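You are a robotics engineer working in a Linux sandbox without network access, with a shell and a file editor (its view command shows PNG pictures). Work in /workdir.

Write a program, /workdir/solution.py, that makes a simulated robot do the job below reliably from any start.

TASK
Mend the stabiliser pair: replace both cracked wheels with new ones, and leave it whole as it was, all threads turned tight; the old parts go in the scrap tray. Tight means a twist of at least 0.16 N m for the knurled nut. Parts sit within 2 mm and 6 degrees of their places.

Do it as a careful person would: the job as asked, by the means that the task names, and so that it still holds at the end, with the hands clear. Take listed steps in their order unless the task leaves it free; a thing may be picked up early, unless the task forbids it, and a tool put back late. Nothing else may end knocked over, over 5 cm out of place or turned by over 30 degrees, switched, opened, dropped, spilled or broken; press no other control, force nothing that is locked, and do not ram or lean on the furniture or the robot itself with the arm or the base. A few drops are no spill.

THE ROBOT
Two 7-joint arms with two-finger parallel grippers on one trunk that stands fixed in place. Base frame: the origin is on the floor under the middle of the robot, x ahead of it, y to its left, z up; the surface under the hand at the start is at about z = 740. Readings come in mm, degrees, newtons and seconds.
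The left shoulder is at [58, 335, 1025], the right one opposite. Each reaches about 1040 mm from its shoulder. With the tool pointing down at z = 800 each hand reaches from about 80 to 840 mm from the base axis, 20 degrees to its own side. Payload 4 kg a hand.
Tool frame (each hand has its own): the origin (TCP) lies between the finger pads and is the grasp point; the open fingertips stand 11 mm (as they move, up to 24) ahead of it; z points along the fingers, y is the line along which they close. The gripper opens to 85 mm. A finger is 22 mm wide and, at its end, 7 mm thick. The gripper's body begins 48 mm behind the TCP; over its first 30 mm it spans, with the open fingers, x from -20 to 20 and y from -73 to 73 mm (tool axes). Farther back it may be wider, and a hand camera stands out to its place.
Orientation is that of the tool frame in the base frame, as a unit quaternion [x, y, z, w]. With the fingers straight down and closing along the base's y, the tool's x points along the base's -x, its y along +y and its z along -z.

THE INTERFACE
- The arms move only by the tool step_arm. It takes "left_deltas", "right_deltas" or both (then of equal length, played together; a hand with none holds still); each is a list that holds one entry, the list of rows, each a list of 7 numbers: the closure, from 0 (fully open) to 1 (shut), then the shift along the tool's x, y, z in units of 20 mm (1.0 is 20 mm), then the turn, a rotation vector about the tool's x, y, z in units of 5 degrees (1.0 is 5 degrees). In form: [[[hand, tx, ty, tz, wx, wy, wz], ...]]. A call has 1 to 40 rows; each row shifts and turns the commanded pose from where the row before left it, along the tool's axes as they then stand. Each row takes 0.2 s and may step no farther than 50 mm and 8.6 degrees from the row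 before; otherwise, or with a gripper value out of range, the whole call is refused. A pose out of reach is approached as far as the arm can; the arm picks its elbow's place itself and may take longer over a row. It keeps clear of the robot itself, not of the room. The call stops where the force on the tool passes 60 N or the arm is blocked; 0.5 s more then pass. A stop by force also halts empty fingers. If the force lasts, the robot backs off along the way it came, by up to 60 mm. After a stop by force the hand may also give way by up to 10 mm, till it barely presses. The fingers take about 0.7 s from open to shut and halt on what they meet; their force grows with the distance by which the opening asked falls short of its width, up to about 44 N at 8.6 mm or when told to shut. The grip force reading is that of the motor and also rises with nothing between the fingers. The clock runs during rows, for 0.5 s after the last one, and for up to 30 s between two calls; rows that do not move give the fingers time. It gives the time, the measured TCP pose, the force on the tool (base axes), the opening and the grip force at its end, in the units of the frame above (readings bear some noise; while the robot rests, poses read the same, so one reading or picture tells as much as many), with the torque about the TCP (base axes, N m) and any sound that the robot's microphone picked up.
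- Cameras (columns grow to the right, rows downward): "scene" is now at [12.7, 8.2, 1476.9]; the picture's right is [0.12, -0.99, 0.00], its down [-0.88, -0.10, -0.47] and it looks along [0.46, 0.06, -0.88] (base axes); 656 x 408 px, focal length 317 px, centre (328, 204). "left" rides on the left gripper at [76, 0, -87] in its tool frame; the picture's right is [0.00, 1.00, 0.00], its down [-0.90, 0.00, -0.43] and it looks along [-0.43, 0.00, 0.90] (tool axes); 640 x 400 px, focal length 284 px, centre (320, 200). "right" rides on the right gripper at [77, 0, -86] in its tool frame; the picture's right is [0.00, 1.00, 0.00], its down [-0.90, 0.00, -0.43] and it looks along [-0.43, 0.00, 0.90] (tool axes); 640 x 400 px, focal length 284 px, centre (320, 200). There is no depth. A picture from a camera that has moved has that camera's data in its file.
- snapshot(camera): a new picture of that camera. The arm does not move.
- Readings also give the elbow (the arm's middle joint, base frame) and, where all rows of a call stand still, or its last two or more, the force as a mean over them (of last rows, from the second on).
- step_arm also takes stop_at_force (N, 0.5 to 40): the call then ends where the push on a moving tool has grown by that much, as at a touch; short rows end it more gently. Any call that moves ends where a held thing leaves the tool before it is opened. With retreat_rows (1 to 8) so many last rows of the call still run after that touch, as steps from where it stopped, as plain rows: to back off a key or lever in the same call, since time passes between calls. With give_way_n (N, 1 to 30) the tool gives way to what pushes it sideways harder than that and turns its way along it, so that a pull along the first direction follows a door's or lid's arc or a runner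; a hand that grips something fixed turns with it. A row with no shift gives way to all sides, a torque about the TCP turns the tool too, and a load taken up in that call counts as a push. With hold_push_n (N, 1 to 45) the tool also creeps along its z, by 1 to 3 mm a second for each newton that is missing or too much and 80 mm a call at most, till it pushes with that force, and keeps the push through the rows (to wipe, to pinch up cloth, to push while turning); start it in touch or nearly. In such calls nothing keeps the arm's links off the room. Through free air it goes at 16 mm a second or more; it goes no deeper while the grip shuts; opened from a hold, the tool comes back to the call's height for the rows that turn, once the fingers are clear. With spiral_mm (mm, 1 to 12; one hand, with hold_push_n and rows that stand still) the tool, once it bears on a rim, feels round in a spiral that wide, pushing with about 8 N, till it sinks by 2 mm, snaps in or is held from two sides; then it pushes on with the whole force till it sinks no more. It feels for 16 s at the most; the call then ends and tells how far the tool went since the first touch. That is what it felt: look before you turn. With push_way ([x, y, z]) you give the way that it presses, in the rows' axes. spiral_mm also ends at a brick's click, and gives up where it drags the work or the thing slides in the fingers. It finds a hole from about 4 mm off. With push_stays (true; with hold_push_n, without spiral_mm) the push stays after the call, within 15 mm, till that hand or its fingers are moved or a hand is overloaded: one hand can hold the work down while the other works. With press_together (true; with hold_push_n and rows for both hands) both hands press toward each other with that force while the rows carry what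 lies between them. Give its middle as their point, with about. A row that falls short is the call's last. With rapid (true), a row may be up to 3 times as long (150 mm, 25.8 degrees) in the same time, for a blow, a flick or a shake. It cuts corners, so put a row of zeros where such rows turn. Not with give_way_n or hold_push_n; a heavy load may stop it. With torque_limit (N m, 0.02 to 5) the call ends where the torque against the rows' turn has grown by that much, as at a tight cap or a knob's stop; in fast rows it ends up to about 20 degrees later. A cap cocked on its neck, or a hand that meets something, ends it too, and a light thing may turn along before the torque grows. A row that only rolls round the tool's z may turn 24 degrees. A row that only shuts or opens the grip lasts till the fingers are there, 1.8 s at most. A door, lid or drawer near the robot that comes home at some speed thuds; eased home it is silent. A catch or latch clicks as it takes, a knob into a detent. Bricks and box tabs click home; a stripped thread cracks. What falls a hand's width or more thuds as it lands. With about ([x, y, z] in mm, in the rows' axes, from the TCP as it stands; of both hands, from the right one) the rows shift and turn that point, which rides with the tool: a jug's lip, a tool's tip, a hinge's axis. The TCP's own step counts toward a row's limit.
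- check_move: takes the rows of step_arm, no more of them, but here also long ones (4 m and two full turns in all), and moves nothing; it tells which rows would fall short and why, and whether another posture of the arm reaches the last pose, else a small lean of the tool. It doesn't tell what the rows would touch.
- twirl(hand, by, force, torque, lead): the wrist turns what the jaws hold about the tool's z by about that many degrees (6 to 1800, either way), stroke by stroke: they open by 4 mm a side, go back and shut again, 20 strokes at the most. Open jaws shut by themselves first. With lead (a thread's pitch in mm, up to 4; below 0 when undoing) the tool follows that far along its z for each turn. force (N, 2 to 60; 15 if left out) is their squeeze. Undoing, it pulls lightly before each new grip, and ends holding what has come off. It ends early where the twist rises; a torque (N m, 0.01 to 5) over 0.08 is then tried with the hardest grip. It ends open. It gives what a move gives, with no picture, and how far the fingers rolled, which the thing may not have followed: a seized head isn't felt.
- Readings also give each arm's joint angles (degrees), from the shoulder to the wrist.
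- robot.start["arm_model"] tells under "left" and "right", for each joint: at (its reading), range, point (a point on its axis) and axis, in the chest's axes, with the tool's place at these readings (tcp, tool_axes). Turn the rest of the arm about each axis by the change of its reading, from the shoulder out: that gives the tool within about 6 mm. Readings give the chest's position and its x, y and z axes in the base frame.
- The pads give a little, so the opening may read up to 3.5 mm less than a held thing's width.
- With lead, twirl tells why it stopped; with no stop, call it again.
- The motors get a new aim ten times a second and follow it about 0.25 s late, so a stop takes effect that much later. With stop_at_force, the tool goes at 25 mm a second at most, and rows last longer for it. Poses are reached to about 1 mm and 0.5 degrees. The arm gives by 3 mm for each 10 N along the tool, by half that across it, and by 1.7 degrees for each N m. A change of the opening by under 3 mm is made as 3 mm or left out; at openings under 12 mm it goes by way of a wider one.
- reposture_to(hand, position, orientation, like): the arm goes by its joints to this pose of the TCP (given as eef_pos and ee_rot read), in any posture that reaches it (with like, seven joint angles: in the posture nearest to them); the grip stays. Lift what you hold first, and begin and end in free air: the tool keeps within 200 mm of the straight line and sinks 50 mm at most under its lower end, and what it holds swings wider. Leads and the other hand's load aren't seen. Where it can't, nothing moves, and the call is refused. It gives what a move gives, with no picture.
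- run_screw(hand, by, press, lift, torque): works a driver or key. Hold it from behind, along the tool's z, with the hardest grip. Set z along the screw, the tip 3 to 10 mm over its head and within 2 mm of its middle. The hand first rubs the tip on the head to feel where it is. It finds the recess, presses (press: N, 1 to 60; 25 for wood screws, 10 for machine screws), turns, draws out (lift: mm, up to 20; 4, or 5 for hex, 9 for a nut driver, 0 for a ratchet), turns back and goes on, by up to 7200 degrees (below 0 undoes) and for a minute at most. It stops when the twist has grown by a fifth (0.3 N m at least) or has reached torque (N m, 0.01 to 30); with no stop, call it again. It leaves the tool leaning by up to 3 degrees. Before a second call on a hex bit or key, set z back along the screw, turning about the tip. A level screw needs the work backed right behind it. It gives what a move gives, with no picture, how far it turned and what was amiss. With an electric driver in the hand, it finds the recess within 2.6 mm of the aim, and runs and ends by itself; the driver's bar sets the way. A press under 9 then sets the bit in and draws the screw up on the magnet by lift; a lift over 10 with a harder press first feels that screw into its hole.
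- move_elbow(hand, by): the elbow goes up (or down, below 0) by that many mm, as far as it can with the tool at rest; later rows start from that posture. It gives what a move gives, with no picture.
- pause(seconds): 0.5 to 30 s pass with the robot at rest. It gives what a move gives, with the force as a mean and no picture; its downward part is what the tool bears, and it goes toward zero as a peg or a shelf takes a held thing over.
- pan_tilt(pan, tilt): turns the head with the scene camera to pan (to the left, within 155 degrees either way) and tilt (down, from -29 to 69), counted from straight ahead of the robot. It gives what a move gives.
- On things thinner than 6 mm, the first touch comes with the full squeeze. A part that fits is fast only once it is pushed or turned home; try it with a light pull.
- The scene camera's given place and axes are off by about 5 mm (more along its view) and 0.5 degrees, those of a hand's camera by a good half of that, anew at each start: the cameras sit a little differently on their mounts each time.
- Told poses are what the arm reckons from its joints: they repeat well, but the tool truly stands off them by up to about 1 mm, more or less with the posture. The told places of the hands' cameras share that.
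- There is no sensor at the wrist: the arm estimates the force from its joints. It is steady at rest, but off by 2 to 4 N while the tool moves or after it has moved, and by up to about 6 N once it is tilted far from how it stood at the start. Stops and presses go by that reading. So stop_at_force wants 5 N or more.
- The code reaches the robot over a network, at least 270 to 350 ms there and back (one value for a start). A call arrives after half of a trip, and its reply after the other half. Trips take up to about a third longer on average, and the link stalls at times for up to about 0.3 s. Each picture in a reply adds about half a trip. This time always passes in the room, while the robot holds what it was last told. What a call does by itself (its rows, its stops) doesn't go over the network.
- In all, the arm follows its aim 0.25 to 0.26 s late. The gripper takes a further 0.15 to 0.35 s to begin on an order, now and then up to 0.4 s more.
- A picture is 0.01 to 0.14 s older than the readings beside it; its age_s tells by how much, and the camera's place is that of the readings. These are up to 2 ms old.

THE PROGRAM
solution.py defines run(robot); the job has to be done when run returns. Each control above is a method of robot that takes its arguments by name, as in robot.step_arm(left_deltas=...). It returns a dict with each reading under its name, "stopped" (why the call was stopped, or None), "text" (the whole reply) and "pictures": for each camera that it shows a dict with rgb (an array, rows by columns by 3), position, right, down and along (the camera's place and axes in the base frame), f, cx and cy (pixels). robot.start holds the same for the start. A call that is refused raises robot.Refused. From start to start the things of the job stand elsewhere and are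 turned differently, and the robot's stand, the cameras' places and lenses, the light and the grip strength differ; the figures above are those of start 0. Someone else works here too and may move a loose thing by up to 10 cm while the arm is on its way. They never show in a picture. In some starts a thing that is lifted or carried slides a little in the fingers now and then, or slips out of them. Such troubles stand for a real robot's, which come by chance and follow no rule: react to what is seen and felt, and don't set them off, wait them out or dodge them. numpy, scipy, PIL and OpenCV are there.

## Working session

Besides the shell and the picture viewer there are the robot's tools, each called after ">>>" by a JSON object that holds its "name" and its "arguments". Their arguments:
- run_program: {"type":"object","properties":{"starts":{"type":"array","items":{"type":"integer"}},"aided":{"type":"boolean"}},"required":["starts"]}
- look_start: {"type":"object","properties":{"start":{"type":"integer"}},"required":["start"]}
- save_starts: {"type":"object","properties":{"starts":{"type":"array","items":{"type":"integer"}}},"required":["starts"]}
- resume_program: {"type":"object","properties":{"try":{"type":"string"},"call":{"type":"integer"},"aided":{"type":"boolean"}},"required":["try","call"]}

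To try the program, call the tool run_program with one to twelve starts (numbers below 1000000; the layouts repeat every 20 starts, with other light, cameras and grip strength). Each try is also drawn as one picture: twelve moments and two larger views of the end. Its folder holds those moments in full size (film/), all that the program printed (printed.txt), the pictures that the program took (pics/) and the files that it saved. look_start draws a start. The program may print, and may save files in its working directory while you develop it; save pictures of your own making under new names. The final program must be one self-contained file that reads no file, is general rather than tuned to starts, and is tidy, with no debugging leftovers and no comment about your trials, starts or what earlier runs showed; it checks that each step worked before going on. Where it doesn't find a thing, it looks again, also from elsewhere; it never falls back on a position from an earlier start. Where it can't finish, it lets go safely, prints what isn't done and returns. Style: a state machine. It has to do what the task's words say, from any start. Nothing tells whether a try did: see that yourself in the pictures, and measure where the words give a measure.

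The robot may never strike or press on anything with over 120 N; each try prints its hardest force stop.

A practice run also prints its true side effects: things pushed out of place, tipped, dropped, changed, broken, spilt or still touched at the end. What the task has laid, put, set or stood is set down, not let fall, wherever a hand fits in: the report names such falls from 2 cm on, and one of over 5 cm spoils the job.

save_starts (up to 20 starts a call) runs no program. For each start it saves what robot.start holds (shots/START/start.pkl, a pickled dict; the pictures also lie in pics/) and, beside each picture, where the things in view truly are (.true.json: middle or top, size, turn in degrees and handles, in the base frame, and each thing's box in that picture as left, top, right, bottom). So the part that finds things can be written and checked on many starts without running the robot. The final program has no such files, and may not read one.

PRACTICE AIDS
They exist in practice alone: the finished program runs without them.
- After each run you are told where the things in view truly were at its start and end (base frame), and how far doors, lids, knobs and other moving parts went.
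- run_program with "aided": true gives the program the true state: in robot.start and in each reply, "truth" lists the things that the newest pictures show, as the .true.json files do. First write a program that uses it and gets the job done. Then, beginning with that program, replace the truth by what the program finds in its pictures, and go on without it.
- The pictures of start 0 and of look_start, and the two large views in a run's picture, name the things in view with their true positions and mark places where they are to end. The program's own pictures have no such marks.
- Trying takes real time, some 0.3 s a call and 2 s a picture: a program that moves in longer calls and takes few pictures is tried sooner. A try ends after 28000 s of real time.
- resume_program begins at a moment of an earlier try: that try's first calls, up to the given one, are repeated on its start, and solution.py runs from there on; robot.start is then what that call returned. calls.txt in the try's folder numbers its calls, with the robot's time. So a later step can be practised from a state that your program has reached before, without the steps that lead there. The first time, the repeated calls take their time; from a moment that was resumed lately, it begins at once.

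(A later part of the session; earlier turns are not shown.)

>>> {"name": "run_program", "arguments": {"starts": [17,19,26,3,12,14], "aided": true}}

```text
start 17: the program ran to its end; ended at 1644 s after 748 calls; force stops 0; side effects: none; picture: runs/018_start17/film.png
truly, at the start (base frame, mm): new red wheel middle [516.0, 308.0, 760.0], turned -127.0 degrees; axle collar middle [445.0, 135.0, 821.0], turned -90.0 degrees; new red wheel middle [517.0, 497.0, 760.0], turned -160.0 degrees; axle collar middle [445.0, -35.0, 821.0], turned -90.0 degrees; knurled nut middle [445.0, 135.0, 832.0], turned -90.0 degrees; end cap middle [445.0, 135.0, 848.0], turned -90.0 degrees; knurled nut middle [445.0, -35.0, 832.0], turned -90.0 degrees; end cap middle [445.0, -35.0, 848.0], turned -90.0 degrees; cracked wheel middle [445.0, 135.0, 796.0], turned -90.0 degrees; cracked wheel middle [445.0, -35.0, 796.0], turned -90.0 degrees; scrap tray top [483.0, -331.0, 744.0], turned -72.0 degrees; scrap tray middle [483.0, -331.0, 758.0], turned -72.0 degrees
truly, at the end (base frame, mm): new red wheel middle [445.0, 134.0, 796.0], turned -153.0 degrees; axle collar middle [445.0, 134.0, 821.0], turned -115.0 degrees; new red wheel middle [445.0, -36.0, 796.0], turned 133.0 degrees; knurled nut middle [445.0, 135.0, 832.0], turned -130.0 degrees; end cap middle [445.0, 135.0, 848.0], turned -154.0 degrees; knurled nut middle [445.0, -35.0, 832.0], turned -12.0 degrees; end cap middle [445.0, -35.0, 848.0], turned -87.0 degrees; cracked wheel middle [419.0, -351.0, 764.0], turned -144.0 degrees; cracked wheel middle [549.0, -309.0, 764.0], turned -128.0 degrees; scrap tray top [483.0, -331.0, 744.0], turned -72.0 degrees; scrap tray middle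 [483.0, -331.0, 758.0], turned -72.0 degrees
end t 1643.5 calls 748 left 0

start 19: the program ran to its end; ended at 1700 s after 747 calls; force stops 0; side effects: none; picture: runs/018_start19/film.png
truly, at the start (base frame, mm): new red wheel middle [377.0, 400.0, 760.0], turned 25.0 degrees; axle collar middle [445.0, 135.0, 821.0], turned -90.0 degrees; new red wheel middle [571.0, 476.0, 760.0], turned -140.0 degrees; axle collar middle [445.0, -35.0, 821.0], turned -90.0 degrees; knurled nut middle [445.0, 135.0, 832.0], turned -90.0 degrees; end cap middle [445.0, 135.0, 848.0], turned -90.0 degrees; knurled nut middle [445.0, -35.0, 832.0], turned -90.0 degrees; end cap middle [445.0, -35.0, 848.0], turned -90.0 degrees; cracked wheel middle [445.0, 135.0, 796.0], turned -90.0 degrees; cracked wheel middle [445.0, -35.0, 796.0], turned -90.0 degrees; scrap tray top [469.0, -217.0, 744.0], turned -89.0 degrees; scrap tray middle [469.0, -217.0, 758.0], turned -89.0 degrees
truly, at the end (base frame, mm): new red wheel middle [445.0, 135.0, 796.0], turned -15.0 degrees; axle collar middle [445.0, 135.0, 821.0], turned -80.0 degrees; new red wheel middle [445.0, -36.0, 796.0], turned 159.0 degrees; knurled nut middle [445.0, 135.0, 832.0], turned -120.0 degrees; end cap middle [445.0, 135.0, 848.0], turned 41.0 degrees; knurled nut middle [445.0, -35.0, 832.0], turned -4.0 degrees; end cap middle [445.0, -35.0, 848.0], turned -89.0 degrees; cracked wheel middle [405.0, -219.0, 764.0], turned -122.0 degrees; cracked wheel middle [539.0, -215.0, 764.0], turned -117.0 degrees; scrap tray top [469.0, -217.0, 744.0], turned -89.0 degrees; scrap tray middle [469.0, -217.0, 758.0], turned -89.0 degrees
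end t 1700.0 calls 747 left 0

start 26: the program ran to its end; ended at 1565 s after 695 calls; force stops 0; side effects: none; picture: runs/018_start26/film.png
truly, at the start (base frame, mm): new red wheel middle [284.0, 321.0, 760.0], turned 142.0 degrees; axle collar middle [395.0, 135.0, 821.0], turned -90.0 degrees; new red wheel middle [462.0, 353.0, 760.0], turned -63.0 degrees; knurled nut middle [395.0, 135.0, 832.0], turned -90.0 degrees; end cap middle [395.0, 135.0, 848.0], turned -90.0 degrees; knurled nut middle [395.0, -35.0, 832.0], turned -90.0 degrees; end cap middle [395.0, -35.0, 848.0], turned -90.0 degrees; cracked wheel middle [395.0, 135.0, 796.0], turned -90.0 degrees; cracked wheel middle [395.0, -35.0, 796.0], turned -90.0 degrees; scrap tray top [479.0, -274.0, 744.0], turned -80.0 degrees; scrap tray middle [479.0, -274.0, 758.0], turned -80.0 degrees; leaflet middle [770.0, 28.0, 873.0], turned -93.0 degrees
truly, at the end (base frame, mm): new red wheel middle [396.0, 135.0, 796.0], turned 126.0 degrees; axle collar middle [395.0, 134.0, 821.0], turned -91.0 degrees; new red wheel middle [395.0, -35.0, 796.0], turned -116.0 degrees; knurled nut middle [395.0, 135.0, 832.0], turned -121.0 degrees; end cap middle [395.0, 135.0, 848.0], turned -84.0 degrees; knurled nut middle [395.0, -35.0, 832.0], turned -6.0 degrees; end cap middle [395.0, -35.0, 848.0], turned -79.0 degrees; cracked wheel middle [411.0, -284.0, 764.0], turned -132.0 degrees; cracked wheel middle [544.0, -260.0, 764.0], turned -118.0 degrees; scrap tray top [479.0, -274.0, 744.0], turned -80.0 degrees; scrap tray middle [479.0, -274.0, 758.0], turned -80.0 degrees
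end t 1565.2 calls 695 left 0

start 3: the program ran to its end; ended at 1739 s after 811 calls; force stops 0; side effects: none; picture: runs/018_start3/film.png
truly, at the start (base frame, mm): new red wheel middle [362.0, 234.0, 760.0], turned 162.0 degrees; axle collar middle [445.0, 35.0, 821.0], turned -90.0 degrees; new red wheel middle [593.0, 264.0, 760.0], turned 62.0 degrees; knurled nut middle [445.0, 35.0, 832.0], turned -90.0 degrees; end cap middle [445.0, 35.0, 848.0], turned -90.0 degrees; knurled nut middle [445.0, -135.0, 832.0], turned -90.0 degrees; end cap middle [445.0, -135.0, 848.0], turned -90.0 degrees; cracked wheel middle [445.0, 35.0, 796.0], turned -90.0 degrees; cracked wheel middle [445.0, -135.0, 796.0], turned -90.0 degrees; scrap tray top [521.0, -360.0, 744.0], turned -107.0 degrees; scrap tray middle [521.0, -360.0, 758.0], turned -107.0 degrees
truly, at the end (base frame, mm): new red wheel middle [445.0, 35.0, 796.0], turned 145.0 degrees; axle collar middle [445.0, 35.0, 821.0], turned -90.0 degrees; new red wheel middle [445.0, -136.0, 796.0], turned 21.0 degrees; knurled nut middle [445.0, 35.0, 832.0], turned -154.0 degrees; end cap middle [445.0, 35.0, 848.0], turned -92.0 degrees; knurled nut middle [445.0, -135.0, 832.0], turned 10.0 degrees; end cap middle [445.0, -135.0, 848.0], turned -103.0 degrees; cracked wheel middle [457.0, -339.0, 764.0], turned -131.0 degrees; cracked wheel middle [586.0, -380.0, 764.0], turned -125.0 degrees; scrap tray top [521.0, -360.0, 744.0], turned -107.0 degrees; scrap tray middle [521.0, -360.0, 758.0], turned -107.0 degrees
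end t 1738.7 calls 811 left 0

start 12: the program ran to its end; ended at 1861 s after 855 calls; force stops 0; side effects: none; picture: runs/018_start12/film.png
truly, at the start (base frame, mm): new red wheel middle [333.0, 203.0, 760.0], turned 55.0 degrees; axle collar middle [445.0, 35.0, 821.0], turned -90.0 degrees; new red wheel middle [623.0, 345.0, 760.0], turned 9.0 degrees; axle collar middle [445.0, -135.0, 821.0], turned -90.0 degrees; knurled nut middle [445.0, 35.0, 832.0], turned -90.0 degrees; end cap middle [445.0, 35.0, 848.0], turned -90.0 degrees; knurled nut middle [445.0, -135.0, 832.0], turned -90.0 degrees; end cap middle [445.0, -135.0, 848.0], turned -90.0 degrees; cracked wheel middle [445.0, 35.0, 796.0], turned -90.0 degrees; cracked wheel middle [445.0, -135.0, 796.0], turned -90.0 degrees; scrap tray top [432.0, -358.0, 744.0], turned -104.0 degrees; scrap tray middle [432.0, -358.0, 758.0], turned -104.0 degrees; leaflet middle [808.0, -36.0, 873.0], turned -90.0 degrees
truly, at the end (base frame, mm): new red wheel middle [445.0, 35.0, 796.0], turned 45.0 degrees; axle collar middle [445.0, 34.0, 821.0], turned -96.0 degrees; new red wheel middle [445.0, -135.0, 796.0], turned -42.0 degrees; knurled nut middle [445.0, 35.0, 832.0], turned -130.0 degrees; end cap middle [445.0, 35.0, 848.0], turned 101.0 degrees; knurled nut middle [445.0, -135.0, 832.0], turned 14.0 degrees; end cap middle [445.0, -135.0, 848.0], turned -93.0 degrees; cracked wheel middle [361.0, -337.0, 764.0], turned -131.0 degrees; cracked wheel middle [492.0, -371.0, 764.0], turned -126.0 degrees; scrap tray top [432.0, -358.0, 744.0], turned -104.0 degrees; scrap tray middle [432.0, -358.0, 758.0], turned -104.0 degrees
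end t 1860.4 calls 855 left 0

start 14: the program ran to its end; ended at 2082 s after 866 calls; force stops 0; side effects: none; picture: runs/018_start14/film.png
truly, at the start (base frame, mm): new red wheel middle [303.0, 385.0, 760.0], turned 142.0 degrees; axle collar middle [395.0, 185.0, 821.0], turned -90.0 degrees; new red wheel middle [485.0, 429.0, 760.0], turned -106.0 degrees; axle collar middle [395.0, 15.0, 821.0], turned -90.0 degrees; knurled nut middle [395.0, 185.0, 832.0], turned -90.0 degrees; end cap middle [395.0, 185.0, 848.0], turned -90.0 degrees; knurled nut middle [395.0, 15.0, 832.0], turned -90.0 degrees; end cap middle [395.0, 15.0, 848.0], turned -90.0 degrees; cracked wheel middle [395.0, 185.0, 796.0], turned -90.0 degrees; cracked wheel middle [395.0, 15.0, 796.0], turned -90.0 degrees; scrap tray top [447.0, -250.0, 744.0], turned -104.0 degrees; scrap tray middle [447.0, -250.0, 758.0], turned -104.0 degrees
truly, at the end (base frame, mm): new red wheel middle [395.0, 185.0, 796.0], turned 105.0 degrees; new red wheel middle [395.0, 15.0, 796.0], turned -159.0 degrees; knurled nut middle [395.0, 185.0, 833.0], turned -84.0 degrees; end cap middle [395.0, 299.0, 749.0], turned -60.0 degrees; knurled nut middle [395.0, 15.0, 832.0], turned 2.0 degrees; end cap middle [395.0, -101.0, 749.0], turned -91.0 degrees; cracked wheel middle [380.0, -232.0, 764.0], turned -133.0 degrees; cracked wheel middle [511.0, -264.0, 764.0], turned -132.0 degrees; scrap tray top [447.0, -250.0, 744.0], turned -104.0 degrees; scrap tray middle [447.0, -250.0, 758.0], turned -104.0 degrees; leaflet middle [718.0, 222.0, 873.0], turned -89.0 degrees
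end t 2081.8 calls 866 left 3
```

```bash
cd /workdir; grep -n "PRINT\|TWIST\|SLID" runs/018_start14/log.txt | cut -c1-170 | head -70; for s in 17 19 26 3 12; do echo == $s; grep -n "PRINT" runs/018_start$s/log.txt | cut -c1-150; done
```

```text
378:== SLIDE_ON fit the new wheel of the right axle t 761.9
387:    SLID new wheel True 0.1
416:== SLIDE_ON fit the new wheel of the left axle t 816.1
423:    SLID new wheel True -0.1
444:== SLIDE_ON fit the axle collar of the right axle t 853.9
452:    SLID axle collar True 4.9
457:    SLID axle collar True -1.2
474:PRINT Grip: the fingers missed the axle collar.
501:== SLIDE_ON fit the axle collar of the left axle t 928.6
509:    SLID axle collar True 5.8
514:    SLID axle collar True -0.2
531:== SLIDE_ON fit the knurled nut of the right axle t 968.7
540:    SLID knurled nut True 15.1
545:    SLID knurled nut True 0.4
579:    TWIST -0.09 nut z 93.2
604:    TWIST -0.08 nut z 93.2
654:    TWIST 0.09 nut z 87.4
679:    TWIST 0.2 nut z 87.1
699:    TWIST 0.28 nut z 87.1
713:== SLIDE_ON fit the knurled nut of the left axle t 1299.8
720:    SLID knurled nut True 0.3
769:PRINT Tighten: the fingers missed the knurled nut.
794:PRINT Unscrew: the fingers missed the knurled nut.
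821:PRINT Unscrew: the fingers missed the knurled nut.
847:PRINT Unscrew: the fingers missed the knurled nut.
873:PRINT Unscrew: the fingers missed the knurled nut.
900:PRINT Unscrew: the fingers missed the knurled nut.
1097:PRINT Search: the knurled nut of the left axle is nowhere in view.
1100:PRINT Not done: fit the knurled nut of the left axle.
1101:PRINT Not done: fit the end cap of the right axle.
1102:PRINT Not done: fit the end cap of the left axle.
== 17
477:PRINT Slide_on: the axle collar slipped out of the fingers.
== 19
== 26
== 3
659:PRINT Grip: the fingers missed the knurled nut.
== 12
382:PRINT Slide_on: the new wheel slipped out of the fingers.
411:PRINT Slide_on: the new wheel slipped out of the fingers.
439:PRINT Slide_on: the new wheel slipped out of the fingers.
467:PRINT Slide_on: the new wheel slipped out of the fingers.
498:PRINT Slide_on: the new wheel slipped out of the fingers.
615:PRINT Grip: the axle collar of the left axle is no longer there.
```

```bash
cd /workdir && sed -n 700,830p runs/018_start14/log.txt | cut -c1-230
```

```text
== CHOOSE fit the knurled nut of the left axle t 1282.6
 574 t1284 r n1 c0.49 d[0.0, 0.0, -39.5] w0  p [395.0, 14.1, 891.8] F [2.2, -1.4, 0.7] T -0.07 o 42.8 q [40, 32, -8, 93, 5, 55, -17]  
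 575 t1287 r n13 c0.49 d[-213.8, 437.1, -118.5] w3  p [439.3, -470.8, 1010.2] F [-0.6, 0.6, 0.4] T 0.0 o 42.8 q [-16, 15, 6, 96, -2, 70, 52]  
== GRIP fit the knurled nut of the left axle t 1287.1
 576 t1290 l n6 c0.46 d[116.2, 124.5, 118.5] w20  p [453.9, 298.2, 892.1] F [-0.3, -0.4, -0.3] T -0.01 o 46.4 q [-10, 24, -20, 109, 10, 48, 36]  
 577 t1291 l n2 c0.46 d[0.0, 0.0, 66.6] w0  p [453.6, 298.7, 824.8] F [0.3, -1.2, 0.0] T 0.04 o 46.4 q [-8, 31, -17, 114, 14, 37, 32]  
 578 t1291 snapshot {'camera': 'left'}
    SEEN grip knurled nut True q 0.89 shift [0.1, 0.3] at [454.5, 299.7, 745.5] tilt 0 TRUE off [-0.5, -0.7, 0.5] tilt 0
 579 t1292 l n1 c0.46 d[-0.1, -0.2, 15.0] w0  p [454.1, 298.3, 810.8] F [0.5, -1.4, -0.3] T -0.07 o 46.4 q [-7, 33, -16, 114, 15, 34, 32]  
 580 t1296 l n15 c0.46 d[0.0, 0.0, 45.0] w0 {'stop_at_force': 7.0} p [454.4, 299.3, 766.0] F [-0.1, -1.2, 0.6] T -0.06 o 46.4 q [-5, 39, -13, 116, 17, 27, 30]  
 581 t1298 l n1 c1.00 d[0.0, 0.0, 0.0] w0  p [454.7, 299.2, 766.2] F [0.3, -1.0, 0.8] T 0.0 o 30.0 q [-5, 39, -13, 116, 17, 27, 30]  
== LIFT fit the knurled nut of the left axle t 1298.5
 582 t1300 l n2 c1.00 d[0.0, 0.0, -15.0] w0  p [454.0, 299.4, 780.8] F [0.1, -1.5, -0.8] T -0.17 o 30.0 q [-6, 37, -14, 116, 16, 29, 30]  
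== SLIDE_ON fit the knurled nut of the left axle t 1299.8
 583 t1301 l n3 c1.00 d[0.0, 0.0, -113.0] w0  p [453.9, 299.3, 894.1] F [0.7, -0.5, -0.9] T -0.16 o 30.0 q [-10, 24, -20, 109, 10, 48, 36]  
 584 t1303 l n6 c1.00 d[82.9, 95.8, 0.2] w43  p [394.5, 183.9, 893.7] F [0.0, -1.3, -0.1] T -0.2 o 30.0 q [-2, 23, -33, 114, 16, 47, 53]  
 585 t1304 l n1 c1.00 d[-0.0, 0.0, 5.7] w0  p [394.6, 184.1, 888.0] F [-0.8, -1.8, -1.2] T 0.02 o 30.0 q [-1, 23, -32, 115, 17, 46, 53]  
 586 t1304 snapshot {'camera': 'left'}
    HELD pre knurled nut off(tool) [-0.3, 0.7, -0.7] tilt 0 believed 0 z 868.0
 587 t1308 l n11 c1.00 d[-0.1, 0.0, 32.8] w0 {'stop_at_force': 7.0} p [395.2, 184.4, 861.5] F [0.2, 0.1, 1.7] T -0.05 o 29.6 q [0, 26, -30, 117, 20, 42, 50] the force on the tool changed by 
    SLID knurled nut True 0.3
== TIGHTEN fit the knurled nut of the left axle t 1308.1
 588 t1310 l n1 c0.49 d[0.0, 0.0, 0.0] w0  p [395.3, 183.1, 861.6] F [0.0, -0.8, 0.3] T -0.08 o 42.8 q [1, 26, -30, 117, 20, 42, 50]  
 589 t1316 l n27 c0.49 d[0.0, 0.0, 0.0] w-215  p [395.1, 183.3, 862.0] F [0.7, -1.6, 0.1] T -0.13 o 42.8 q [45, 24, 28, 118, -17, 41, -128]  
 590 t1317 l n1 c0.49 d[0.4, 0.3, 1.6] w0  p [395.1, 184.6, 859.9] F [-1.1, -1.6, 1.0] T -0.11 o 42.8 q [45, 24, 28, 118, -17, 41, -127]  
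 591 t1319 l n1 c1.00 d[0.0, 0.0, 0.0] w0  p [395.4, 184.7, 860.1] F [0.4, -0.4, 0.8] T -0.14 o 29.6 q [45, 24, 28, 118, -17, 41, -127]  
 592 t1320 l n1 c1.00 d[0.0, 0.0, 1.2] w0  p [395.4, 184.6, 860.1] F [-0.2, 1.7, 3.3] T -0.14 o 29.6 q [45, 24, 28, 118, -17, 41, -127]  
 593 t1333 l n37 c1.00 d[0.0, 0.0, 1.3] w300 {'torque_limit': 0.25} p [395.4, 184.6, 858.8] F [0.3, 1.4, 0.7] T -0.03 o 29.6 q [-14, 35, -54, 116, 38, 48, 117]  
 594 t1334 l n1 c0.49 d[0.0, 0.0, 0.0] w0  p [395.0, 183.7, 858.5] F [-0.5, -1.4, -0.8] T -0.06 o 42.8 q [-14, 35, -54, 116, 38, 48, 117]  
 595 t1343 l n37 c0.49 d[0.0, 0.0, 0.0] w-300  p [394.4, 184.3, 859.5] F [0.6, -1.9, 0.0] T 0.05 o 42.8 q [44, 24, 28, 119, -17, 41, -127]  
 596 t1344 l n1 c0.49 d[0.0, 0.0, -1.2] w0  p [394.6, 184.6, 860.1] F [1.0, -1.9, -0.1] T -0.02 o 42.8 q [44, 24, 28, 118, -17, 41, -127]  
 597 t1345 l n1 c1.00 d[0.0, 0.0, 0.0] w0  p [395.2, 184.8, 860.4] F [2.4, -0.3, 1.0] T -0.03 o 30.0 q [45, 24, 28, 118, -17, 41, -127]  
 598 t1346 l n1 c1.00 d[0.0, 0.0, 1.2] w0  p [395.2, 184.8, 860.4] F [1.5, 1.4, 3.6] T 0.01 o 30.0 q [45, 24, 28, 118, -17, 41, -127]  
 599 t1355 l n37 c1.00 d[0.0, 0.0, 1.3] w300 {'torque_limit': 0.25} p [395.2, 184.6, 858.9] F [2.3, 1.7, 0.0] T 0.06 o 29.6 q [-14, 34, -54, 116, 38, 48, 117]  
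 600 t1356 l n1 c0.49 d[0.0, 0.0, 0.0] w0  p [394.7, 184.1, 858.8] F [-0.1, -1.0, -0.2] T -0.02 o 42.8 q [-14, 34, -54, 116, 38, 48, 117]  
 601 t1365 l n37 c0.49 d[0.0, 0.0, 0.0] w-300  p [395.1, 184.3, 858.7] F [-0.8, -1.7, -1.3] T -0.04 o 42.8 q [44, 24, 28, 118, -18, 41, -126]  
 602 t1366 l n1 c0.49 d[0.0, 0.0, -1.2] w0  p [395.3, 184.3, 859.7] F [0.0, -0.8, -0.6] T 0.02 o 42.8 q [44, 24, 28, 118, -17, 41, -126]  
 603 t1367 l n1 c1.00 d[0.0, 0.0, 0.0] w0  p [395.5, 184.4, 859.8] F [1.1, 0.0, -0.8] T -0.01 o 30.0 q [44, 24, 28, 118, -17, 41, -126]  
 604 t1368 l n1 c1.00 d[0.0, 0.0, 1.2] w0  p [395.5, 184.4, 859.8] F [2.5, -0.3, 1.4] T -0.01 o 30.0 q [44, 24, 28, 118, -17, 41, -126]  
 605 t1376 l n37 c1.00 d[0.0, 0.0, 1.3] w300 {'torque_limit': 0.25} p [395.7, 184.7, 858.2] F [3.7, 1.0, 0.7] T 0.04 o 30.0 q [-14, 34, -54, 116, 38, 48, 117]  
 606 t1378 l n1 c0.49 d[0.0, 0.0, 0.0] w0  p [394.9, 184.2, 859.2] F [-0.4, -1.5, -0.4] T -0.12 o 42.8 q [-14, 34, -54, 117, 38, 48, 117]  
 607 t1386 l n37 c0.49 d[0.0, 0.0, 0.0] w-300  p [394.8, 184.6, 858.7] F [-0.3, -1.0, 0.3] T -0.05 o 42.8 q [44, 24, 28, 118, -18, 41, -127]  
 608 t1387 l n1 c0.49 d[0.0, 0.0, -1.2] w0  p [394.7, 184.6, 859.9] F [-0.1, -1.3, -0.8] T -0.05 o 42.8 q [44, 24, 28, 118, -18, 41, -127]  
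 609 t1389 l n1 c1.00 d[0.0, 0.0, 0.0] w0  p [395.1, 185.0, 859.9] F [0.8, -0.3, -0.2] T 0.0 o 29.6 q [44, 24, 28, 118, -17, 41, -127]  
 610 t1390 l n1 c1.00 d[0.0, 0.0, 1.2] w0  p [395.1, 185.0, 859.9] F [-0.1, 1.3, 2.4] T -0.02 o 29.6 q [44, 24, 28, 118, -17, 41, -127]  
 611 t1398 l n37 c1.00 d[0.0, 0.0, 1.3] w300 {'torque_limit': 0.25} p [395.2, 184.7, 858.6] F [0.8, 2.3, 1.1] T -0.1 o 29.6 q [-14, 34, -54, 116, 38, 48, 117]  
 612 t1400 l n1 c0.49 d[0.0, 0.0, 0.0] w0  p [395.1, 183.6, 858.6] F [0.2, -0.4, 0.0] T -0.1 o 42.8 q [-14, 34, -54, 116, 38, 48, 116]  
 613 t1408 l n37 c0.49 d[0.0, 0.0, 0.0] w-300  p [394.9, 183.8, 859.4] F [0.9, -1.0, 0.6] T -0.07 o 42.8 q [45, 24, 28, 119, -18, 41, -127]  
 614 t1409 l n1 c0.49 d[0.0, 0.0, -1.2] w0  p [394.8, 184.0, 860.3] F [0.1, -0.6, 0.2] T -0.16 o 42.8 q [45, 24, 28, 118, -17, 41, -127]  
 615 t1410 l n1 c0.49 d[0.3, 0.5, -0.0] w-0  p [395.4, 184.8, 860.4] F [0.3, -2.1, -0.8] T -0.13 o 42.8 q [44, 24, 28, 118, -18, 42, -127]  
 616 t1412 l n1 c1.00 d[0.0, 0.0, 0.0] w0  p [395.5, 184.5, 860.5] F [0.3, -0.1, -0.4] T -0.03 o 29.6 q [45, 24, 28, 118, -17, 42, -128]  
 617 t1413 l n1 c1.00 d[0.0, 0.0, 1.2] w0  p [395.5, 184.6, 860.5] F [-1.0, -0.3, 4.3] T -0.02 o 29.6 q [45, 24, 28, 118, -17, 42, -127]  
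 618 t1421 l n37 c1.00 d[0.0, 0.0, 1.3] w300 {'torque_limit': 0.25} p [395.3, 184.8, 859.2] F [0.1, -1.0, -0.6] T -0.09 o 29.6 q [-14, 34, -53, 116, 37, 48, 118]  
 619 t1422 l n1 c0.49 d[0.0, 0.0, 0.0] w0  p [395.3, 184.8, 859.2] F [0.0, -1.1, -0.8] T -0.09 o 42.8 q [-14, 34, -53, 116, 37, 48, 118]  
 620 t1431 l n37 c0.49 d[0.0, 0.0, 0.0] w-300  p [395.1, 184.7, 859.1] F [1.8, -1.1, -0.6] T -0.01 o 42.8 q [45, 25, 29, 118, -18, 42, -126]  
 621 t1432 l n1 c0.49 d[0.0, 0.0, -1.2] w0  p [395.2, 184.6, 860.0] F [0.4, -0.4, 0.2] T -0.01 o 42.8 q [45, 25, 29, 118, -18, 42, -126]  
 622 t1433 l n1 c1.00 d[0.0, 0.0, 0.0] w0  p [395.3, 184.8, 860.0] F [1.0, 0.0, 0.4] T 0.01 o 30.0 q [45, 25, 29, 118, -18, 42, -126]  
 623 t1434 l n1 c1.00 d[0.0, 0.0, 1.2] w0  p [395.4, 184.8, 860.0] F [0.3, 0.1, 3.0] T -0.02 o 30.0 q [45, 25, 29, 118, -18, 42, -126]  
 624 t1443 l n37 c1.00 d[0.0, 0.0, 1.3] w300 {'torque_limit': 0.25} p [395.4, 184.7, 858.5] F [-1.0, -1.4, 0.3] T -0.11 o 30.0 q [-14, 35, -54, 116, 38, 48, 118]  
 625 t1444 l n1 c0.49 d[0.0, 0.0, 0.0] w0  p [395.4, 184.7, 858.5] F [-0.8, -1.6, 0.3] T -0.13 o 43.5 q [-14, 35, -54, 116, 38, 48, 117]  
 626 t1453 l n37 c0.49 d[0.0, 0.0, 0.0] w-300  p [395.2, 184.4, 858.8] F [-1.1, -1.6, 1.1] T 0.01 o 43.5 q [45, 25, 29, 118, -18, 41, -127]  
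 627 t1454 l n1 c0.49 d[0.0, 0.0, -1.2] w0  p [395.0, 184.4, 859.8] F [0.1, -1.4, 0.3] T -0.07 o 43.5 q [45, 24, 29, 118, -17, 41, -127]  
 628 t1455 l n1 c1.00 d[0.0, 0.0, 0.0] w0  p [395.2, 184.7, 859.8] F [1.0, -0.3, 0.3] T 0.03 o 29.6 q [45, 24, 29, 118, -17, 41, -127]  
 629 t1456 l n1 c1.00 d[0.0, 0.0, 1.2] w0  p [395.3, 184.7, 859.8] F [0.1, -0.3, 2.9] T 0.02 o 29.6 q [45, 24, 29, 118, -17, 41, -127]  
 630 t1465 l n37 c1.00 d[0.0, 0.0, 1.3] w300 {'torque_limit': 0.25} p [395.5, 184.8, 858.6] F [-1.1, -0.9, -0.2] T -0.1 o 29.6 q [-14, 34, -54, 116, 38, 48, 118]  
 631 t1466 l n1 c0.49 d[0.0, 0.0, 0.0] w0  p [395.4, 184.8, 858.6] F [-0.8, -1.3, -0.1] T -0.12 o 42.8 q [-14, 34, -54, 116, 38, 48, 118]  
 632 t1475 l n37 c0.49 d[0.0, 0.0, 0.0] w-300  p [395.0, 184.5, 858.9] F [-0.3, -0.9, 0.0] T 0.01 o 42.8 q [45, 24, 29, 118, -18, 41, -127]  
 633 t1476 l n1 c0.49 d[0.0, 0.0, -1.2] w0  p [394.9, 184.6, 860.0] F [-1.5, -1.7, 0.5] T 0.07 o 42.8 q [45, 24, 29, 118, -18, 41, -127]  
 634 t1477 l n1 c1.00 d[0.0, 0.0, 0.0] w0  p [396.0, 183.5, 865.1] F [-1.6, -0.4, 11.5] T 0.05 o 9.7 q [45, 24, 29, 118, -17, 42, -127]  
PRINT Tighten: the fingers missed the knurled nut.
== RECOVER fit the knurled nut of the left axle t 1477.3
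 635 t1480 l n1 c0.46 d[0.0, 0.0, 0.0] w0  p [396.0, 183.5, 865.0] F [-0.6, -0.4, 0.0] T 0.02 o 46.4 q [45, 24, 29, 118, -17, 42, -127]  
== CHOOSE fit the knurled nut of the left axle t 1479.5
== SEARCH fit the knurled nut of the left axle t 1479.5
 636 t1481 l n2 c0.46 d[0.0, 0.0, -40.4] w0  p [394.6, 185.0, 900.9] F [0.2, -1.7, -0.1] T -0.03 o 46.4 q [47, 20, 31, 115, -14, 48, -130]  
 637 t1488 l n33 c0.46 d[0.0, 0.0, -4.3] w265  p [395.5, 184.9, 903.9] F [-0.3, -1.6, -0.7] T 0.03 o 46.4 q [-2, 22, -32, 113, 15, 50, 105]  
 638 t1490 l n1 c0.00 d[0.0, 0.0, 0.0] w0  p [395.4, 184.9, 903.8] F [-0.3, -1.6, -0.7] T 0.04 o 85.1 q [-2, 22, -32, 113, 15, 50, 105]  
 639 t1490 snapshot {'camera': 'left'}
 640 t1494 l n15 c0.00 d[0.0, 0.0, 0.0] w-120  p [395.2, 184.0, 903.9] F [-0.5, -0.9, 0.5] T -0.07 o 85.1 q [20, 19, -4, 114, 2, 48, -2]  
 641 t1494 snapshot {'camera': 'left'}
 642 t1499 l n15 c0.00 d[0.0, 0.0, 0.0] w-120  p [395.4, 184.4, 903.8] F [0.3, -1.7, 0.4] T 0.06 o 85.1 q [42, 19, 24, 115, -10, 48, -109]  
 643 t1499 snapshot {'camera': 'left'}
    SEEN search knurled nut True q 0.77 shift [-0.0, -0.0] at [395.2, 184.9, 831.8] tilt 0 TRUE off [-0.2, 0.1, 1.2] tilt 0
    FOUND knurled nut mounted at [395.2, 184.9, 831.8] tilt 0 TRUE off [-0.2, 0.1, 1.2] tilt 0
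== CHOOSE fit the knurled nut of the left axle t 1498.9
== GRIP fit the knurled nut of the left axle t 1498.9
 644 t1505 l n23 c0.00 d[0.0, 0.0, -15.4] w187  p [395.0, 184.2, 919.9] F [-0.9, -1.6, 0.2] T 0.0 o 85.1 q [10, 18, -17, 112, 7, 51, 59]  
 645 t1507 l n1 c0.46 d[0.0, 0.0, 0.0] w0  p [394.9, 184.2, 919.8] F [-1.2, -1.7, 0.3] T 0.0 o 46.4 q [10, 18, -17, 112, 7, 51, 59]  
 646 t1508 l n1 c0.46 d[0.0, 0.0, 15.0] w0  p [395.3, 185.1, 904.4] F [0.2, -2.0, -0.1] T 0.12 o 46.4 q [10, 19, -17, 113, 8, 48, 59]  
 647 t1512 l n15 c0.46 d[0.0, 0.0, 45.0] w0 {'stop_at_force': 7.0} p [395.0, 184.3, 859.3] F [-0.4, -0.9, 0.7] T 0.0 o 46.4 q [12, 24, -16, 117, 10, 40, 56]  
== UNSCREW fit the knurled nut of the left axle t 1511.6
 648 t1513 l n1 c0.49 d[0.0, 0.0, 0.0] w0  p [395.0, 184.3, 859.4] F [-0.3, -0.9, 0.7] T 0.0 o 43.1 q [12, 24, -16, 117, 10, 40, 56]  
 649 t1516 l n11 c0.49 d[0.0, 0.0, 0.0] w88  p [395.2, 184.4, 859.2] F [0.2, -1.2, 0.4] T -0.01 o 43.1 q [-5, 29, -39, 116, 26, 44, 129]  
 650 t1518 l n1 c1.00 d[0.0, 0.0, 0.0] w0  p [396.6, 184.8, 864.5] F [-0.6, 0.5, 9.4] T -0.18 o 9.7 q [-5, 28, -39, 116, 26, 44, 129]  
PRINT Unscrew: the fingers missed the knurled nut.
== RECOVER fit the knurled nut of the left axle t 1517.8
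 651 t1520 l n1 c0.46 d[0.0, 0.0, 0.0] w0  p [396.6, 184.8, 864.5] F [-0.3, -0.8, -0.7] T -0.06 o 46.4 q [-5, 28, -39, 116, 26, 44, 129]  
== CHOOSE fit the knurled nut of the left axle t 1520.0
== SEARCH fit the knurled nut of the left axle t 1520.0
 652 t1521 l n2 c0.46 d[0.0, 0.0, -40.4] w0  p [394.8, 184.1, 900.3] F [-1.1, -2.3, -0.7] T 0.04 o 46.4 q [-8, 25, -43, 113, 22, 50, 132]  
 653 t1523 l n5 c0.46 d[0.0, 0.0, -4.2] w-35  p [395.2, 184.6, 905.1] F [-0.3, -0.9, 0.2] T -0.06 o 46.4 q [-3, 22, -34, 113, 16, 50, 104]  
 654 t1525 l n1 c0.00 d[0.0, 0.0, 0.0] w0  p [395.4, 184.6, 904.8] F [0.3, -0.2, -1.3] T -0.02 o 85.1 q [-3, 22, -34, 113, 16, 50, 104]  
 655 t1525 snapshot {'camera': 'left'}
 656 t1529 l n15 c0.00 d[0.0, 0.0, 0.0] w-120  p [395.3, 184.4, 904.7] F [-1.3, -1.5, 0.0] T -0.07 o 85.1 q [19, 18, -6, 114, 3, 48, -3]  
 657 t1529 snapshot {'camera': 'left'}
 658 t1534 l n15 c0.00 d[0.0, 0.0, 0.0] w-120  p [394.7, 184.0, 904.5] F [-1.0, -0.5, 0.1] T -0.04 o 85.1 q [40, 18, 21, 114, -8, 48, -111]  
 659 t1534 snapshot {'camera': 'left'}
    SEEN search knurled nut True q 0.7 shift [0.0, 0.2] at [395.3, 185.1, 831.8] tilt 0 TRUE off [-0.3, -0.1, 1.2] tilt 0
    FOUND knurled nut mounted at [395.2, 184.9, 831.8] tilt 0 TRUE off [-0.2, 0.1, 1.2] tilt 0
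== CHOOSE fit the knurled nut of the left axle t 1533.5
== GRIP fit the knurled nut of the left axle t 1533.5
 660 t1542 l n32 c0.00 d[0.0, 0.0, -15.4] w257  p [395.4, 185.0, 920.9] F [-0.1, -2.0, -0.3] T -0.02 o 85.1 q [-4, 21, -36, 111, 15, 52, 121]  
 661 t1543 l n1 c0.46 d[0.0, 0.0, 0.0] w0  p [395.3, 185.1, 920.8] F [-0.1, -2.0, -0.4] T -0.05 o 46.4 q [-4, 21, -36, 112, 15, 52, 121]  
 662 t1544 l n1 c0.46 d[0.0, 0.0, 15.0] w0  p [394.4, 184.2, 905.3] F [-0.4, -1.6, 0.3] T 0.06 o 46.4 q [-4, 22, -35, 113, 16, 50, 120]  
 663 t1548 l n15 c0.46 d[0.0, 0.0, 45.0] w0 {'stop_at_force': 7.0} p [394.9, 184.9, 860.0] F [0.0, -2.3, 0.7] T 0.01 o 46.4 q [-1, 27, -32, 117, 21, 42, 116]  
== UNSCREW fit the knurled nut of the left axle t 1548.3
 664 t1550 l n1 c0.49 d[0.0, 0.0, 0.0] w0  p [394.9, 184.8, 860.2] F [-0.1, -2.4, 0.8] T -0.04 o 43.1 q [-1, 27, -32, 117, 21, 42, 116]  
 665 t1552 l n3 c0.49 d[0.0, 0.0, 0.0] w18  p [395.4, 183.7, 861.1] F [0.2, -1.6, 0.0] T 0.07 o 43.1 q [-4, 28, -37, 116, 25, 43, 130]  
 666 t1552 l n1 c0.49 d[0.1, 0.7, 0.0] w-0  p [395.1, 185.6, 860.8] F [-0.5, -0.7, 0.5] T 0.05 o 43.1 q [-4, 28, -37, 116, 25, 44, 130]  
 667 t1554 l n1 c0.49 d[-0.1, -0.4, -0.0] w0  p [394.8, 184.9, 860.7] F [0.4, -0.8, -0.7] T 0.13 o 43.1 q [-4, 28, -37, 116, 25, 43, 130]  
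 668 t1555 l n1 c1.00 d[0.0, 0.0, 0.0] w0  p [395.1, 184.9, 862.8] F [-0.7, -1.3, 5.5] T -0.01 o 9.7 q [-4, 28, -38, 116, 25, 44, 130]  
PRINT Unscrew: the fingers missed the knurled nut.
== RECOVER fit the knurled nut of the left axle t 1555.2
 669 t1557 l n1 c0.46 d[0.0, 0.0, 0.0] w0  p [395.1, 184.9, 862.8] F [0.1, -1.3, -0.4] T -0.02 o 46.4 q [-4, 28, -38, 116, 25, 44, 130]  
== CHOOSE fit the knurled nut of the left axle t 1557.2
== SEARCH fit the knurled nut of the left axle t 1557.2
 670 t1558 l n2 c0.46 d[0.0, 0.0, -40.4] w0  p [394.7, 185.2, 901.2] F [-0.6, -2.1, -0.4] T 0.04 o 46.4 q [-8, 24, -41, 113, 21, 50, 134]  
 671 t1560 l n5 c0.46 d[0.0, 0.0, -4.2] w-35  p [395.4, 184.1, 905.4] F [0.2, -1.0, -0.4] T 0.03 o 46.4 q [-2, 22, -32, 113, 15, 50, 104]  
 672 t1562 l n1 c0.00 d[0.0, 0.0, 0.0] w0  p [395.7, 185.5, 905.4] F [-1.1, -1.0, 0.0] T 0.01 o 85.1 q [-2, 22, -32, 113, 15, 50, 105]  
 673 t1562 snapshot {'camera': 'left'}
 674 t1566 l n15 c0.00 d[0.0, 0.0, 0.0] w-120  p [395.0, 184.6, 905.5] F [0.2, -2.0, -0.9] T -0.06 o 85.1 q [19, 18, -5, 114, 2, 48, -2]  
```

```bash
cd /workdir && sed -n 460,500p runs/018_start14/log.txt | cut -c1-230; echo; sed -n 645,690p runs/018_start3/log.txt | cut -c1-230
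```

```text
 369 t873 snapshot {'camera': 'right'}
    SEEN slide_on axle collar True q 0.84 shift [0.6, 0.2] at [395.2, 14.7, 820.5] tilt 0 TRUE off [0.8, 0.3, 0.5] tilt 0
== CHOOSE fit the axle collar of the left axle t 872.7
 370 t877 r n13 c0.46 d[-418.2, 144.5, -109.7] w86  p [439.9, -468.7, 1010.0] F [0.2, -0.7, 2.4] T 0.01 o 46.4 q [-23, 15, -3, 95, 1, 69, 49]  
== GRIP fit the axle collar of the left axle t 877.4
 371 t881 l n12 c0.34 d[266.9, 250.4, 118.5] w90  p [270.8, 100.1, 891.1] F [-0.6, -1.6, -0.5] T -0.24 o 56.0 q [17, 18, -37, 123, 16, 44, 56]  
 372 t883 l n2 c0.34 d[0.0, 0.0, 66.8] w0  p [271.0, 100.2, 824.9] F [-0.2, -0.9, 0.0] T -0.14 o 56.0 q [24, 27, -30, 128, 25, 31, 46]  
 373 t884 l n1 c0.51 d[0.0, 0.0, 0.0] w0  p [271.4, 100.1, 824.9] F [0.1, -3.0, -0.2] T -0.16 o 42.0 q [24, 26, -30, 128, 26, 31, 46]  
 374 t884 snapshot {'camera': 'left'}
    SEEN grip axle collar True q 1.0 shift [0.0, -0.1] at [272.7, 99.5, 744.5] tilt 0 TRUE off [0.3, 0.5, 0.5] tilt 0
 375 t886 l n1 c0.51 d[0.1, -0.1, 15.0] w0  p [271.4, 100.6, 809.1] F [-1.0, -1.1, -0.8] T -0.14 o 42.0 q [26, 29, -27, 129, 28, 28, 44]  
 376 t890 l n15 c0.51 d[0.0, 0.0, 45.0] w0 {'stop_at_force': 7.0} p [271.0, 100.5, 764.3] F [0.2, -1.5, 0.1] T -0.04 o 42.0 q [34, 35, -18, 131, 35, 19, 38]  
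 377 t890 l n1 c0.51 d[0.0, -2.0, -0.4] w0  p [273.0, 99.1, 764.7] F [-0.9, -1.0, 0.0] T -0.09 o 42.0 q [33, 35, -19, 131, 35, 19, 38]  
 378 t892 l n1 c1.00 d[0.0, 0.0, 0.0] w0  p [272.9, 99.3, 764.6] F [-0.9, -0.9, 0.1] T -0.09 o 0.0 q [33, 35, -19, 131, 35, 19, 38]  
PRINT Grip: the fingers missed the axle collar.
== RECOVER fit the axle collar of the left axle t 892.1
 379 t894 l n1 c0.51 d[0.0, 0.0, 0.0] w0  p [272.9, 99.3, 764.6] F [-0.9, -0.9, -0.1] T -0.07 o 42.4 q [33, 35, -19, 131, 35, 19, 38]  
== CHOOSE fit the axle collar of the left axle t 893.8
== SEARCH fit the axle collar of the left axle t 893.8
 380 t895 l n4 c0.51 d[0.0, 0.0, -126.8] w0  p [272.7, 99.6, 892.2] F [-1.2, -1.3, -0.4] T -0.17 o 42.4 q [16, 18, -38, 123, 16, 44, 55]  
 381 t897 l n6 c0.51 d[0.0, 0.0, -0.8] w47  p [273.2, 99.4, 892.7] F [0.4, -0.5, -0.6] T 0.0 o 42.4 q [7, 22, -51, 122, 24, 46, 95]  
 382 t899 l n1 c0.00 d[0.0, 0.0, 0.0] w0  p [273.2, 99.4, 892.6] F [0.4, -0.5, -0.6] T 0.01 o 85.1 q [7, 22, -51, 122, 24, 46, 95]  
 383 t899 snapshot {'camera': 'left'}
 384 t903 l n15 c0.00 d[0.0, 0.0, 0.0] w-120  p [273.2, 99.5, 892.4] F [-0.7, -1.2, -0.6] T -0.19 o 85.1 q [30, 15, -21, 123, 8, 43, -8]  
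 385 t903 snapshot {'camera': 'left'}
 386 t908 l n15 c0.00 d[0.0, 0.0, 0.0] w-120  p [273.1, 99.3, 892.2] F [0.2, -0.8, -1.1] T -0.15 o 85.1 q [50, 14, 4, 124, -1, 42, -118]  
 387 t908 snapshot {'camera': 'left'}
    rest axle collar spot [218.5, 19.7, 744.5] q 0.97 at [216.6, 18.9, 743.3] tilt 1 TRUE off [0.4, 0.1, 1.7] tilt 0
    FOUND axle collar  at [216.8, 19.1, 744.5] tilt 0 TRUE off [0.2, -0.1, 0.5] tilt 0
== CHOOSE fit the axle collar of the left axle t 907.8
== GRIP fit the axle collar of the left axle t 907.8
 388 t917 l n26 c0.00 d[-5.5, 51.1, 0.8] w211  p [216.3, 18.7, 892.8] F [0.1, -0.3, -0.1] T -0.13 o 85.1 q [28, 24, -46, 117, 24, 48, 51]  
 389 t918 l n2 c0.00 d[0.0, 0.0, 66.8] w0  p [216.5, 19.8, 825.8] F [1.1, -2.0, -0.4] T -0.12 o 85.1 q [35, 32, -38, 122, 33, 37, 42]  
 390 t920 l n1 c0.51 d[0.0, 0.0, 0.0] w0  p [216.5, 19.8, 826.3] F [1.0, -1.6, -1.2] T -0.14 o 42.4 q [35, 32, -38, 122, 33, 37, 42]  
 391 t920 snapshot {'camera': 'left'}
    SEEN grip axle collar True q 1.0 shift [-0.2, -0.2] at [216.6, 18.9, 744.5] tilt 0 TRUE off [0.4, 0.1, 0.5] tilt 0
 392 t921 l n1 c0.51 d[0.3, -0.0, 15.0] w0  p [217.0, 18.8, 810.4] F [0.2, -1.7, -0.2] T -0.15 o 42.4 q [37, 34, -36, 122, 35, 34, 40]  
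 393 t925 l n15 c0.51 d[0.0, 0.0, 45.0] w0 {'stop_at_force': 7.0} p [216.9, 18.6, 765.7] F [-0.4, -1.8, -0.4] T -0.13 o 42.4 q [43, 39, -28, 124, 42, 26, 34]  
 394 t927 l n1 c1.00 d[0.0, 0.0, 0.0] w0  p [217.0, 18.5, 766.0] F [-0.2, -1.9, -0.3] T -0.13 o 26.0 q [43, 39, -28, 124, 42, 26, 34]  
== LIFT fit the axle collar of the left axle t 927.3
 395 t929 l n2 c1.00 d[0.0, 0.0, -15.0] w0  p [216.6, 19.0, 780.7] F [-0.7, -0.8, -0.3] T -0.19 o 26.0 q [41, 37, -31, 124, 40, 29, 36]  

 536 t1215 r n1 c0.49 d[0.0, 0.0, 0.0] w8  p [444.7, -136.3, 852.9] F [-0.9, 1.1, 0.5] T -0.08 o 43.6 q [34, 30, 10, 106, -7, 44, -6]  
    TWIST 0.22 nut z 86.7
== CHOOSE fit the knurled nut of the left axle t 1214.6
 537 t1216 r n1 c0.49 d[0.0, 0.0, -39.9] w0  p [444.9, -135.9, 893.0] F [0.6, 0.4, -0.1] T 0.08 o 43.6 q [34, 26, 11, 103, -6, 51, -7]  
 538 t1218 r n9 c0.49 d[-123.1, 309.5, -117.8] w-16  p [440.5, -470.7, 1010.1] F [-0.3, 0.6, -0.9] T -0.08 o 43.6 q [-5, 15, 20, 96, -6, 69, 56]  
== GRIP fit the knurled nut of the left axle t 1218.5
 539 t1222 l n13 c0.46 d[342.4, 192.4, 117.8] w100  p [320.5, 38.1, 890.8] F [0.2, -1.1, -0.1] T 0.15 o 46.4 q [21, 28, -38, 110, 22, 50, 60]  
 540 t1224 l n2 c0.46 d[0.0, 0.0, 66.6] w0  p [320.9, 39.0, 824.5] F [0.0, -0.1, -0.1] T 0.11 o 46.4 q [25, 34, -32, 114, 29, 40, 54]  
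 541 t1224 snapshot {'camera': 'left'}
    SEEN grip knurled nut True q 1.0 shift [0.0, 0.1] at [321.5, 38.7, 746.2] tilt 0 TRUE off [1.5, 0.3, -0.2] tilt 0
 542 t1226 l n1 c0.46 d[-0.1, 0.1, 15.0] w0  p [321.0, 39.7, 809.5] F [0.3, 0.3, -0.1] T 0.08 o 46.4 q [26, 36, -31, 115, 30, 37, 53]  
 543 t1230 l n15 c0.46 d[0.0, 0.0, 45.0] w0 {'stop_at_force': 7.0} p [321.9, 39.4, 765.1] F [0.5, -0.1, 0.3] T 0.2 o 46.4 q [30, 41, -26, 116, 35, 30, 49]  
 544 t1231 l n1 c0.46 d[0.5, -0.1, -0.3] w-0  p [321.9, 39.3, 765.4] F [0.4, -0.1, 0.3] T 0.21 o 46.4 q [30, 41, -26, 116, 35, 30, 49]  
 545 t1233 l n1 c1.00 d[0.0, 0.0, 0.0] w0  p [321.4, 39.4, 765.4] F [0.5, -0.1, -1.0] T 0.21 o 0.0 q [30, 41, -26, 117, 35, 30, 49]  
PRINT Grip: the fingers missed the knurled nut.
== RECOVER fit the knurled nut of the left axle t 1232.9
 546 t1234 l n1 c0.46 d[0.0, 0.0, 0.0] w0  p [321.4, 38.6, 765.6] F [-0.2, 0.2, -0.6] T 0.2 o 46.4 q [30, 41, -26, 116, 35, 31, 49]  
== CHOOSE fit the knurled nut of the left axle t 1234.5
== SEARCH fit the knurled nut of the left axle t 1234.5
 547 t1236 l n4 c0.46 d[0.0, 0.0, -126.6] w0  p [320.6, 39.1, 892.3] F [-0.4, -0.5, -0.5] T -0.04 o 46.4 q [20, 28, -39, 109, 22, 50, 60]  
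 548 t1238 l n5 c0.46 d[0.0, -0.0, -4.2] w38  p [321.1, 39.0, 896.0] F [-0.2, -0.1, -0.7] T 0.12 o 46.4 q [13, 31, -49, 109, 29, 54, 92]  
 549 t1240 l n1 c0.00 d[0.0, 0.0, 0.0] w0  p [321.2, 39.0, 895.9] F [-0.4, -0.1, -0.6] T 0.11 o 85.2 q [13, 31, -49, 109, 29, 54, 92]  
 550 t1240 snapshot {'camera': 'left'}
 551 t1244 l n15 c0.00 d[0.0, 0.0, 0.0] w-120  p [320.7, 38.5, 896.4] F [-0.9, -1.1, 0.1] T 0.1 o 85.2 q [35, 23, -18, 110, 9, 49, -9]  
 552 t1244 snapshot {'camera': 'left'}
 553 t1248 l n15 c0.00 d[0.0, 0.0, 0.0] w-120  p [321.0, 38.8, 896.4] F [-0.2, -0.2, 0.2] T 0.1 o 85.2 q [57, 22, 12, 110, -6, 49, -114]  
 554 t1248 snapshot {'camera': 'left'}
    rest knurled nut spot [345.0, 120.2, 746.2] q 1.0 at [343.8, 119.9, 744.6] tilt 1 TRUE off [1.2, 0.1, 1.4] tilt 0
    FOUND knurled nut  at [343.7, 119.7, 746.2] tilt 0 TRUE off [1.3, 0.3, -0.2] tilt 0
== CHOOSE fit the knurled nut of the left axle t 1248.3
== GRIP fit the knurled nut of the left axle t 1248.3
 555 t1256 l n22 c0.00 d[2.1, -54.0, 4.3] w178  p [343.4, 119.8, 892.3] F [-1.2, -0.3, -1.1] T 0.1 o 85.2 q [13, 21, -30, 116, 15, 46, 54]  
 556 t1257 l n2 c0.00 d[0.0, 0.0, 66.6] w0  p [343.5, 120.2, 824.5] F [0.0, -0.1, 0.3] T 0.18 o 85.2 q [18, 29, -25, 121, 22, 34, 48]  
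 557 t1259 l n1 c0.46 d[0.0, 0.0, 0.0] w0  p [343.4, 120.3, 825.0] F [0.4, 0.3, 0.2] T 0.16 o 46.4 q [18, 29, -25, 121, 22, 34, 48]  
 558 t1259 snapshot {'camera': 'left'}
    SEEN grip knurled nut True q 1.0 shift [0.2, -0.2] at [343.8, 119.5, 746.2] tilt 0 TRUE off [1.2, 0.5, -0.2] tilt 0
 559 t1261 l n1 c0.46 d[0.1, -0.2, 15.0] w0  p [343.4, 120.2, 810.4] F [-0.6, 0.0, 0.8] T 0.16 o 46.4 q [19, 31, -24, 122, 24, 31, 46]  
 560 t1264 l n15 c0.46 d[0.0, 0.0, 45.0] w0 {'stop_at_force': 7.0} p [343.6, 119.7, 765.3] F [-0.3, 0.8, -0.2] T 0.14 o 46.4 q [24, 37, -18, 124, 28, 23, 42]  
 561 t1266 l n1 c1.00 d[0.0, 0.0, 0.0] w0  p [343.8, 119.8, 765.7] F [-0.3, 1.0, 0.0] T 0.13 o 29.6 q [24, 37, -18, 124, 28, 23, 42]  
== LIFT fit the knurled nut of the left axle t 1266.1
 562 t1267 l n2 c1.00 d[0.0, 0.0, -15.0] w0  p [343.4, 120.3, 780.4] F [-0.2, 0.2, -1.6] T -0.02 o 29.6 q [22, 35, -20, 124, 27, 26, 43]  
== SLIDE_ON fit the knurled nut of the left axle t 1267.3
 563 t1269 l n3 c1.00 d[0.0, 0.0, -113.0] w0  p [343.5, 119.8, 893.7] F [-0.3, -0.8, -0.4] T 0.16 o 29.6 q [12, 21, -32, 116, 15, 46, 54]  
 564 t1271 l n4 c1.00 d[51.9, -120.7, -0.0] w1  p [443.7, 34.9, 892.8] F [-0.8, 1.8, -1.0] T 0.06 o 29.6 q [20, 36, -28, 92, 19, 58, 54]  
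 565 t1272 l n1 c1.00 d[0.0, 0.0, 6.9] w0  p [443.9, 34.8, 886.7] F [0.3, -0.3, 0.1] T 0.14 o 29.6 q [20, 36, -28, 92, 20, 57, 53]  
 566 t1272 snapshot {'camera': 'left'}
```

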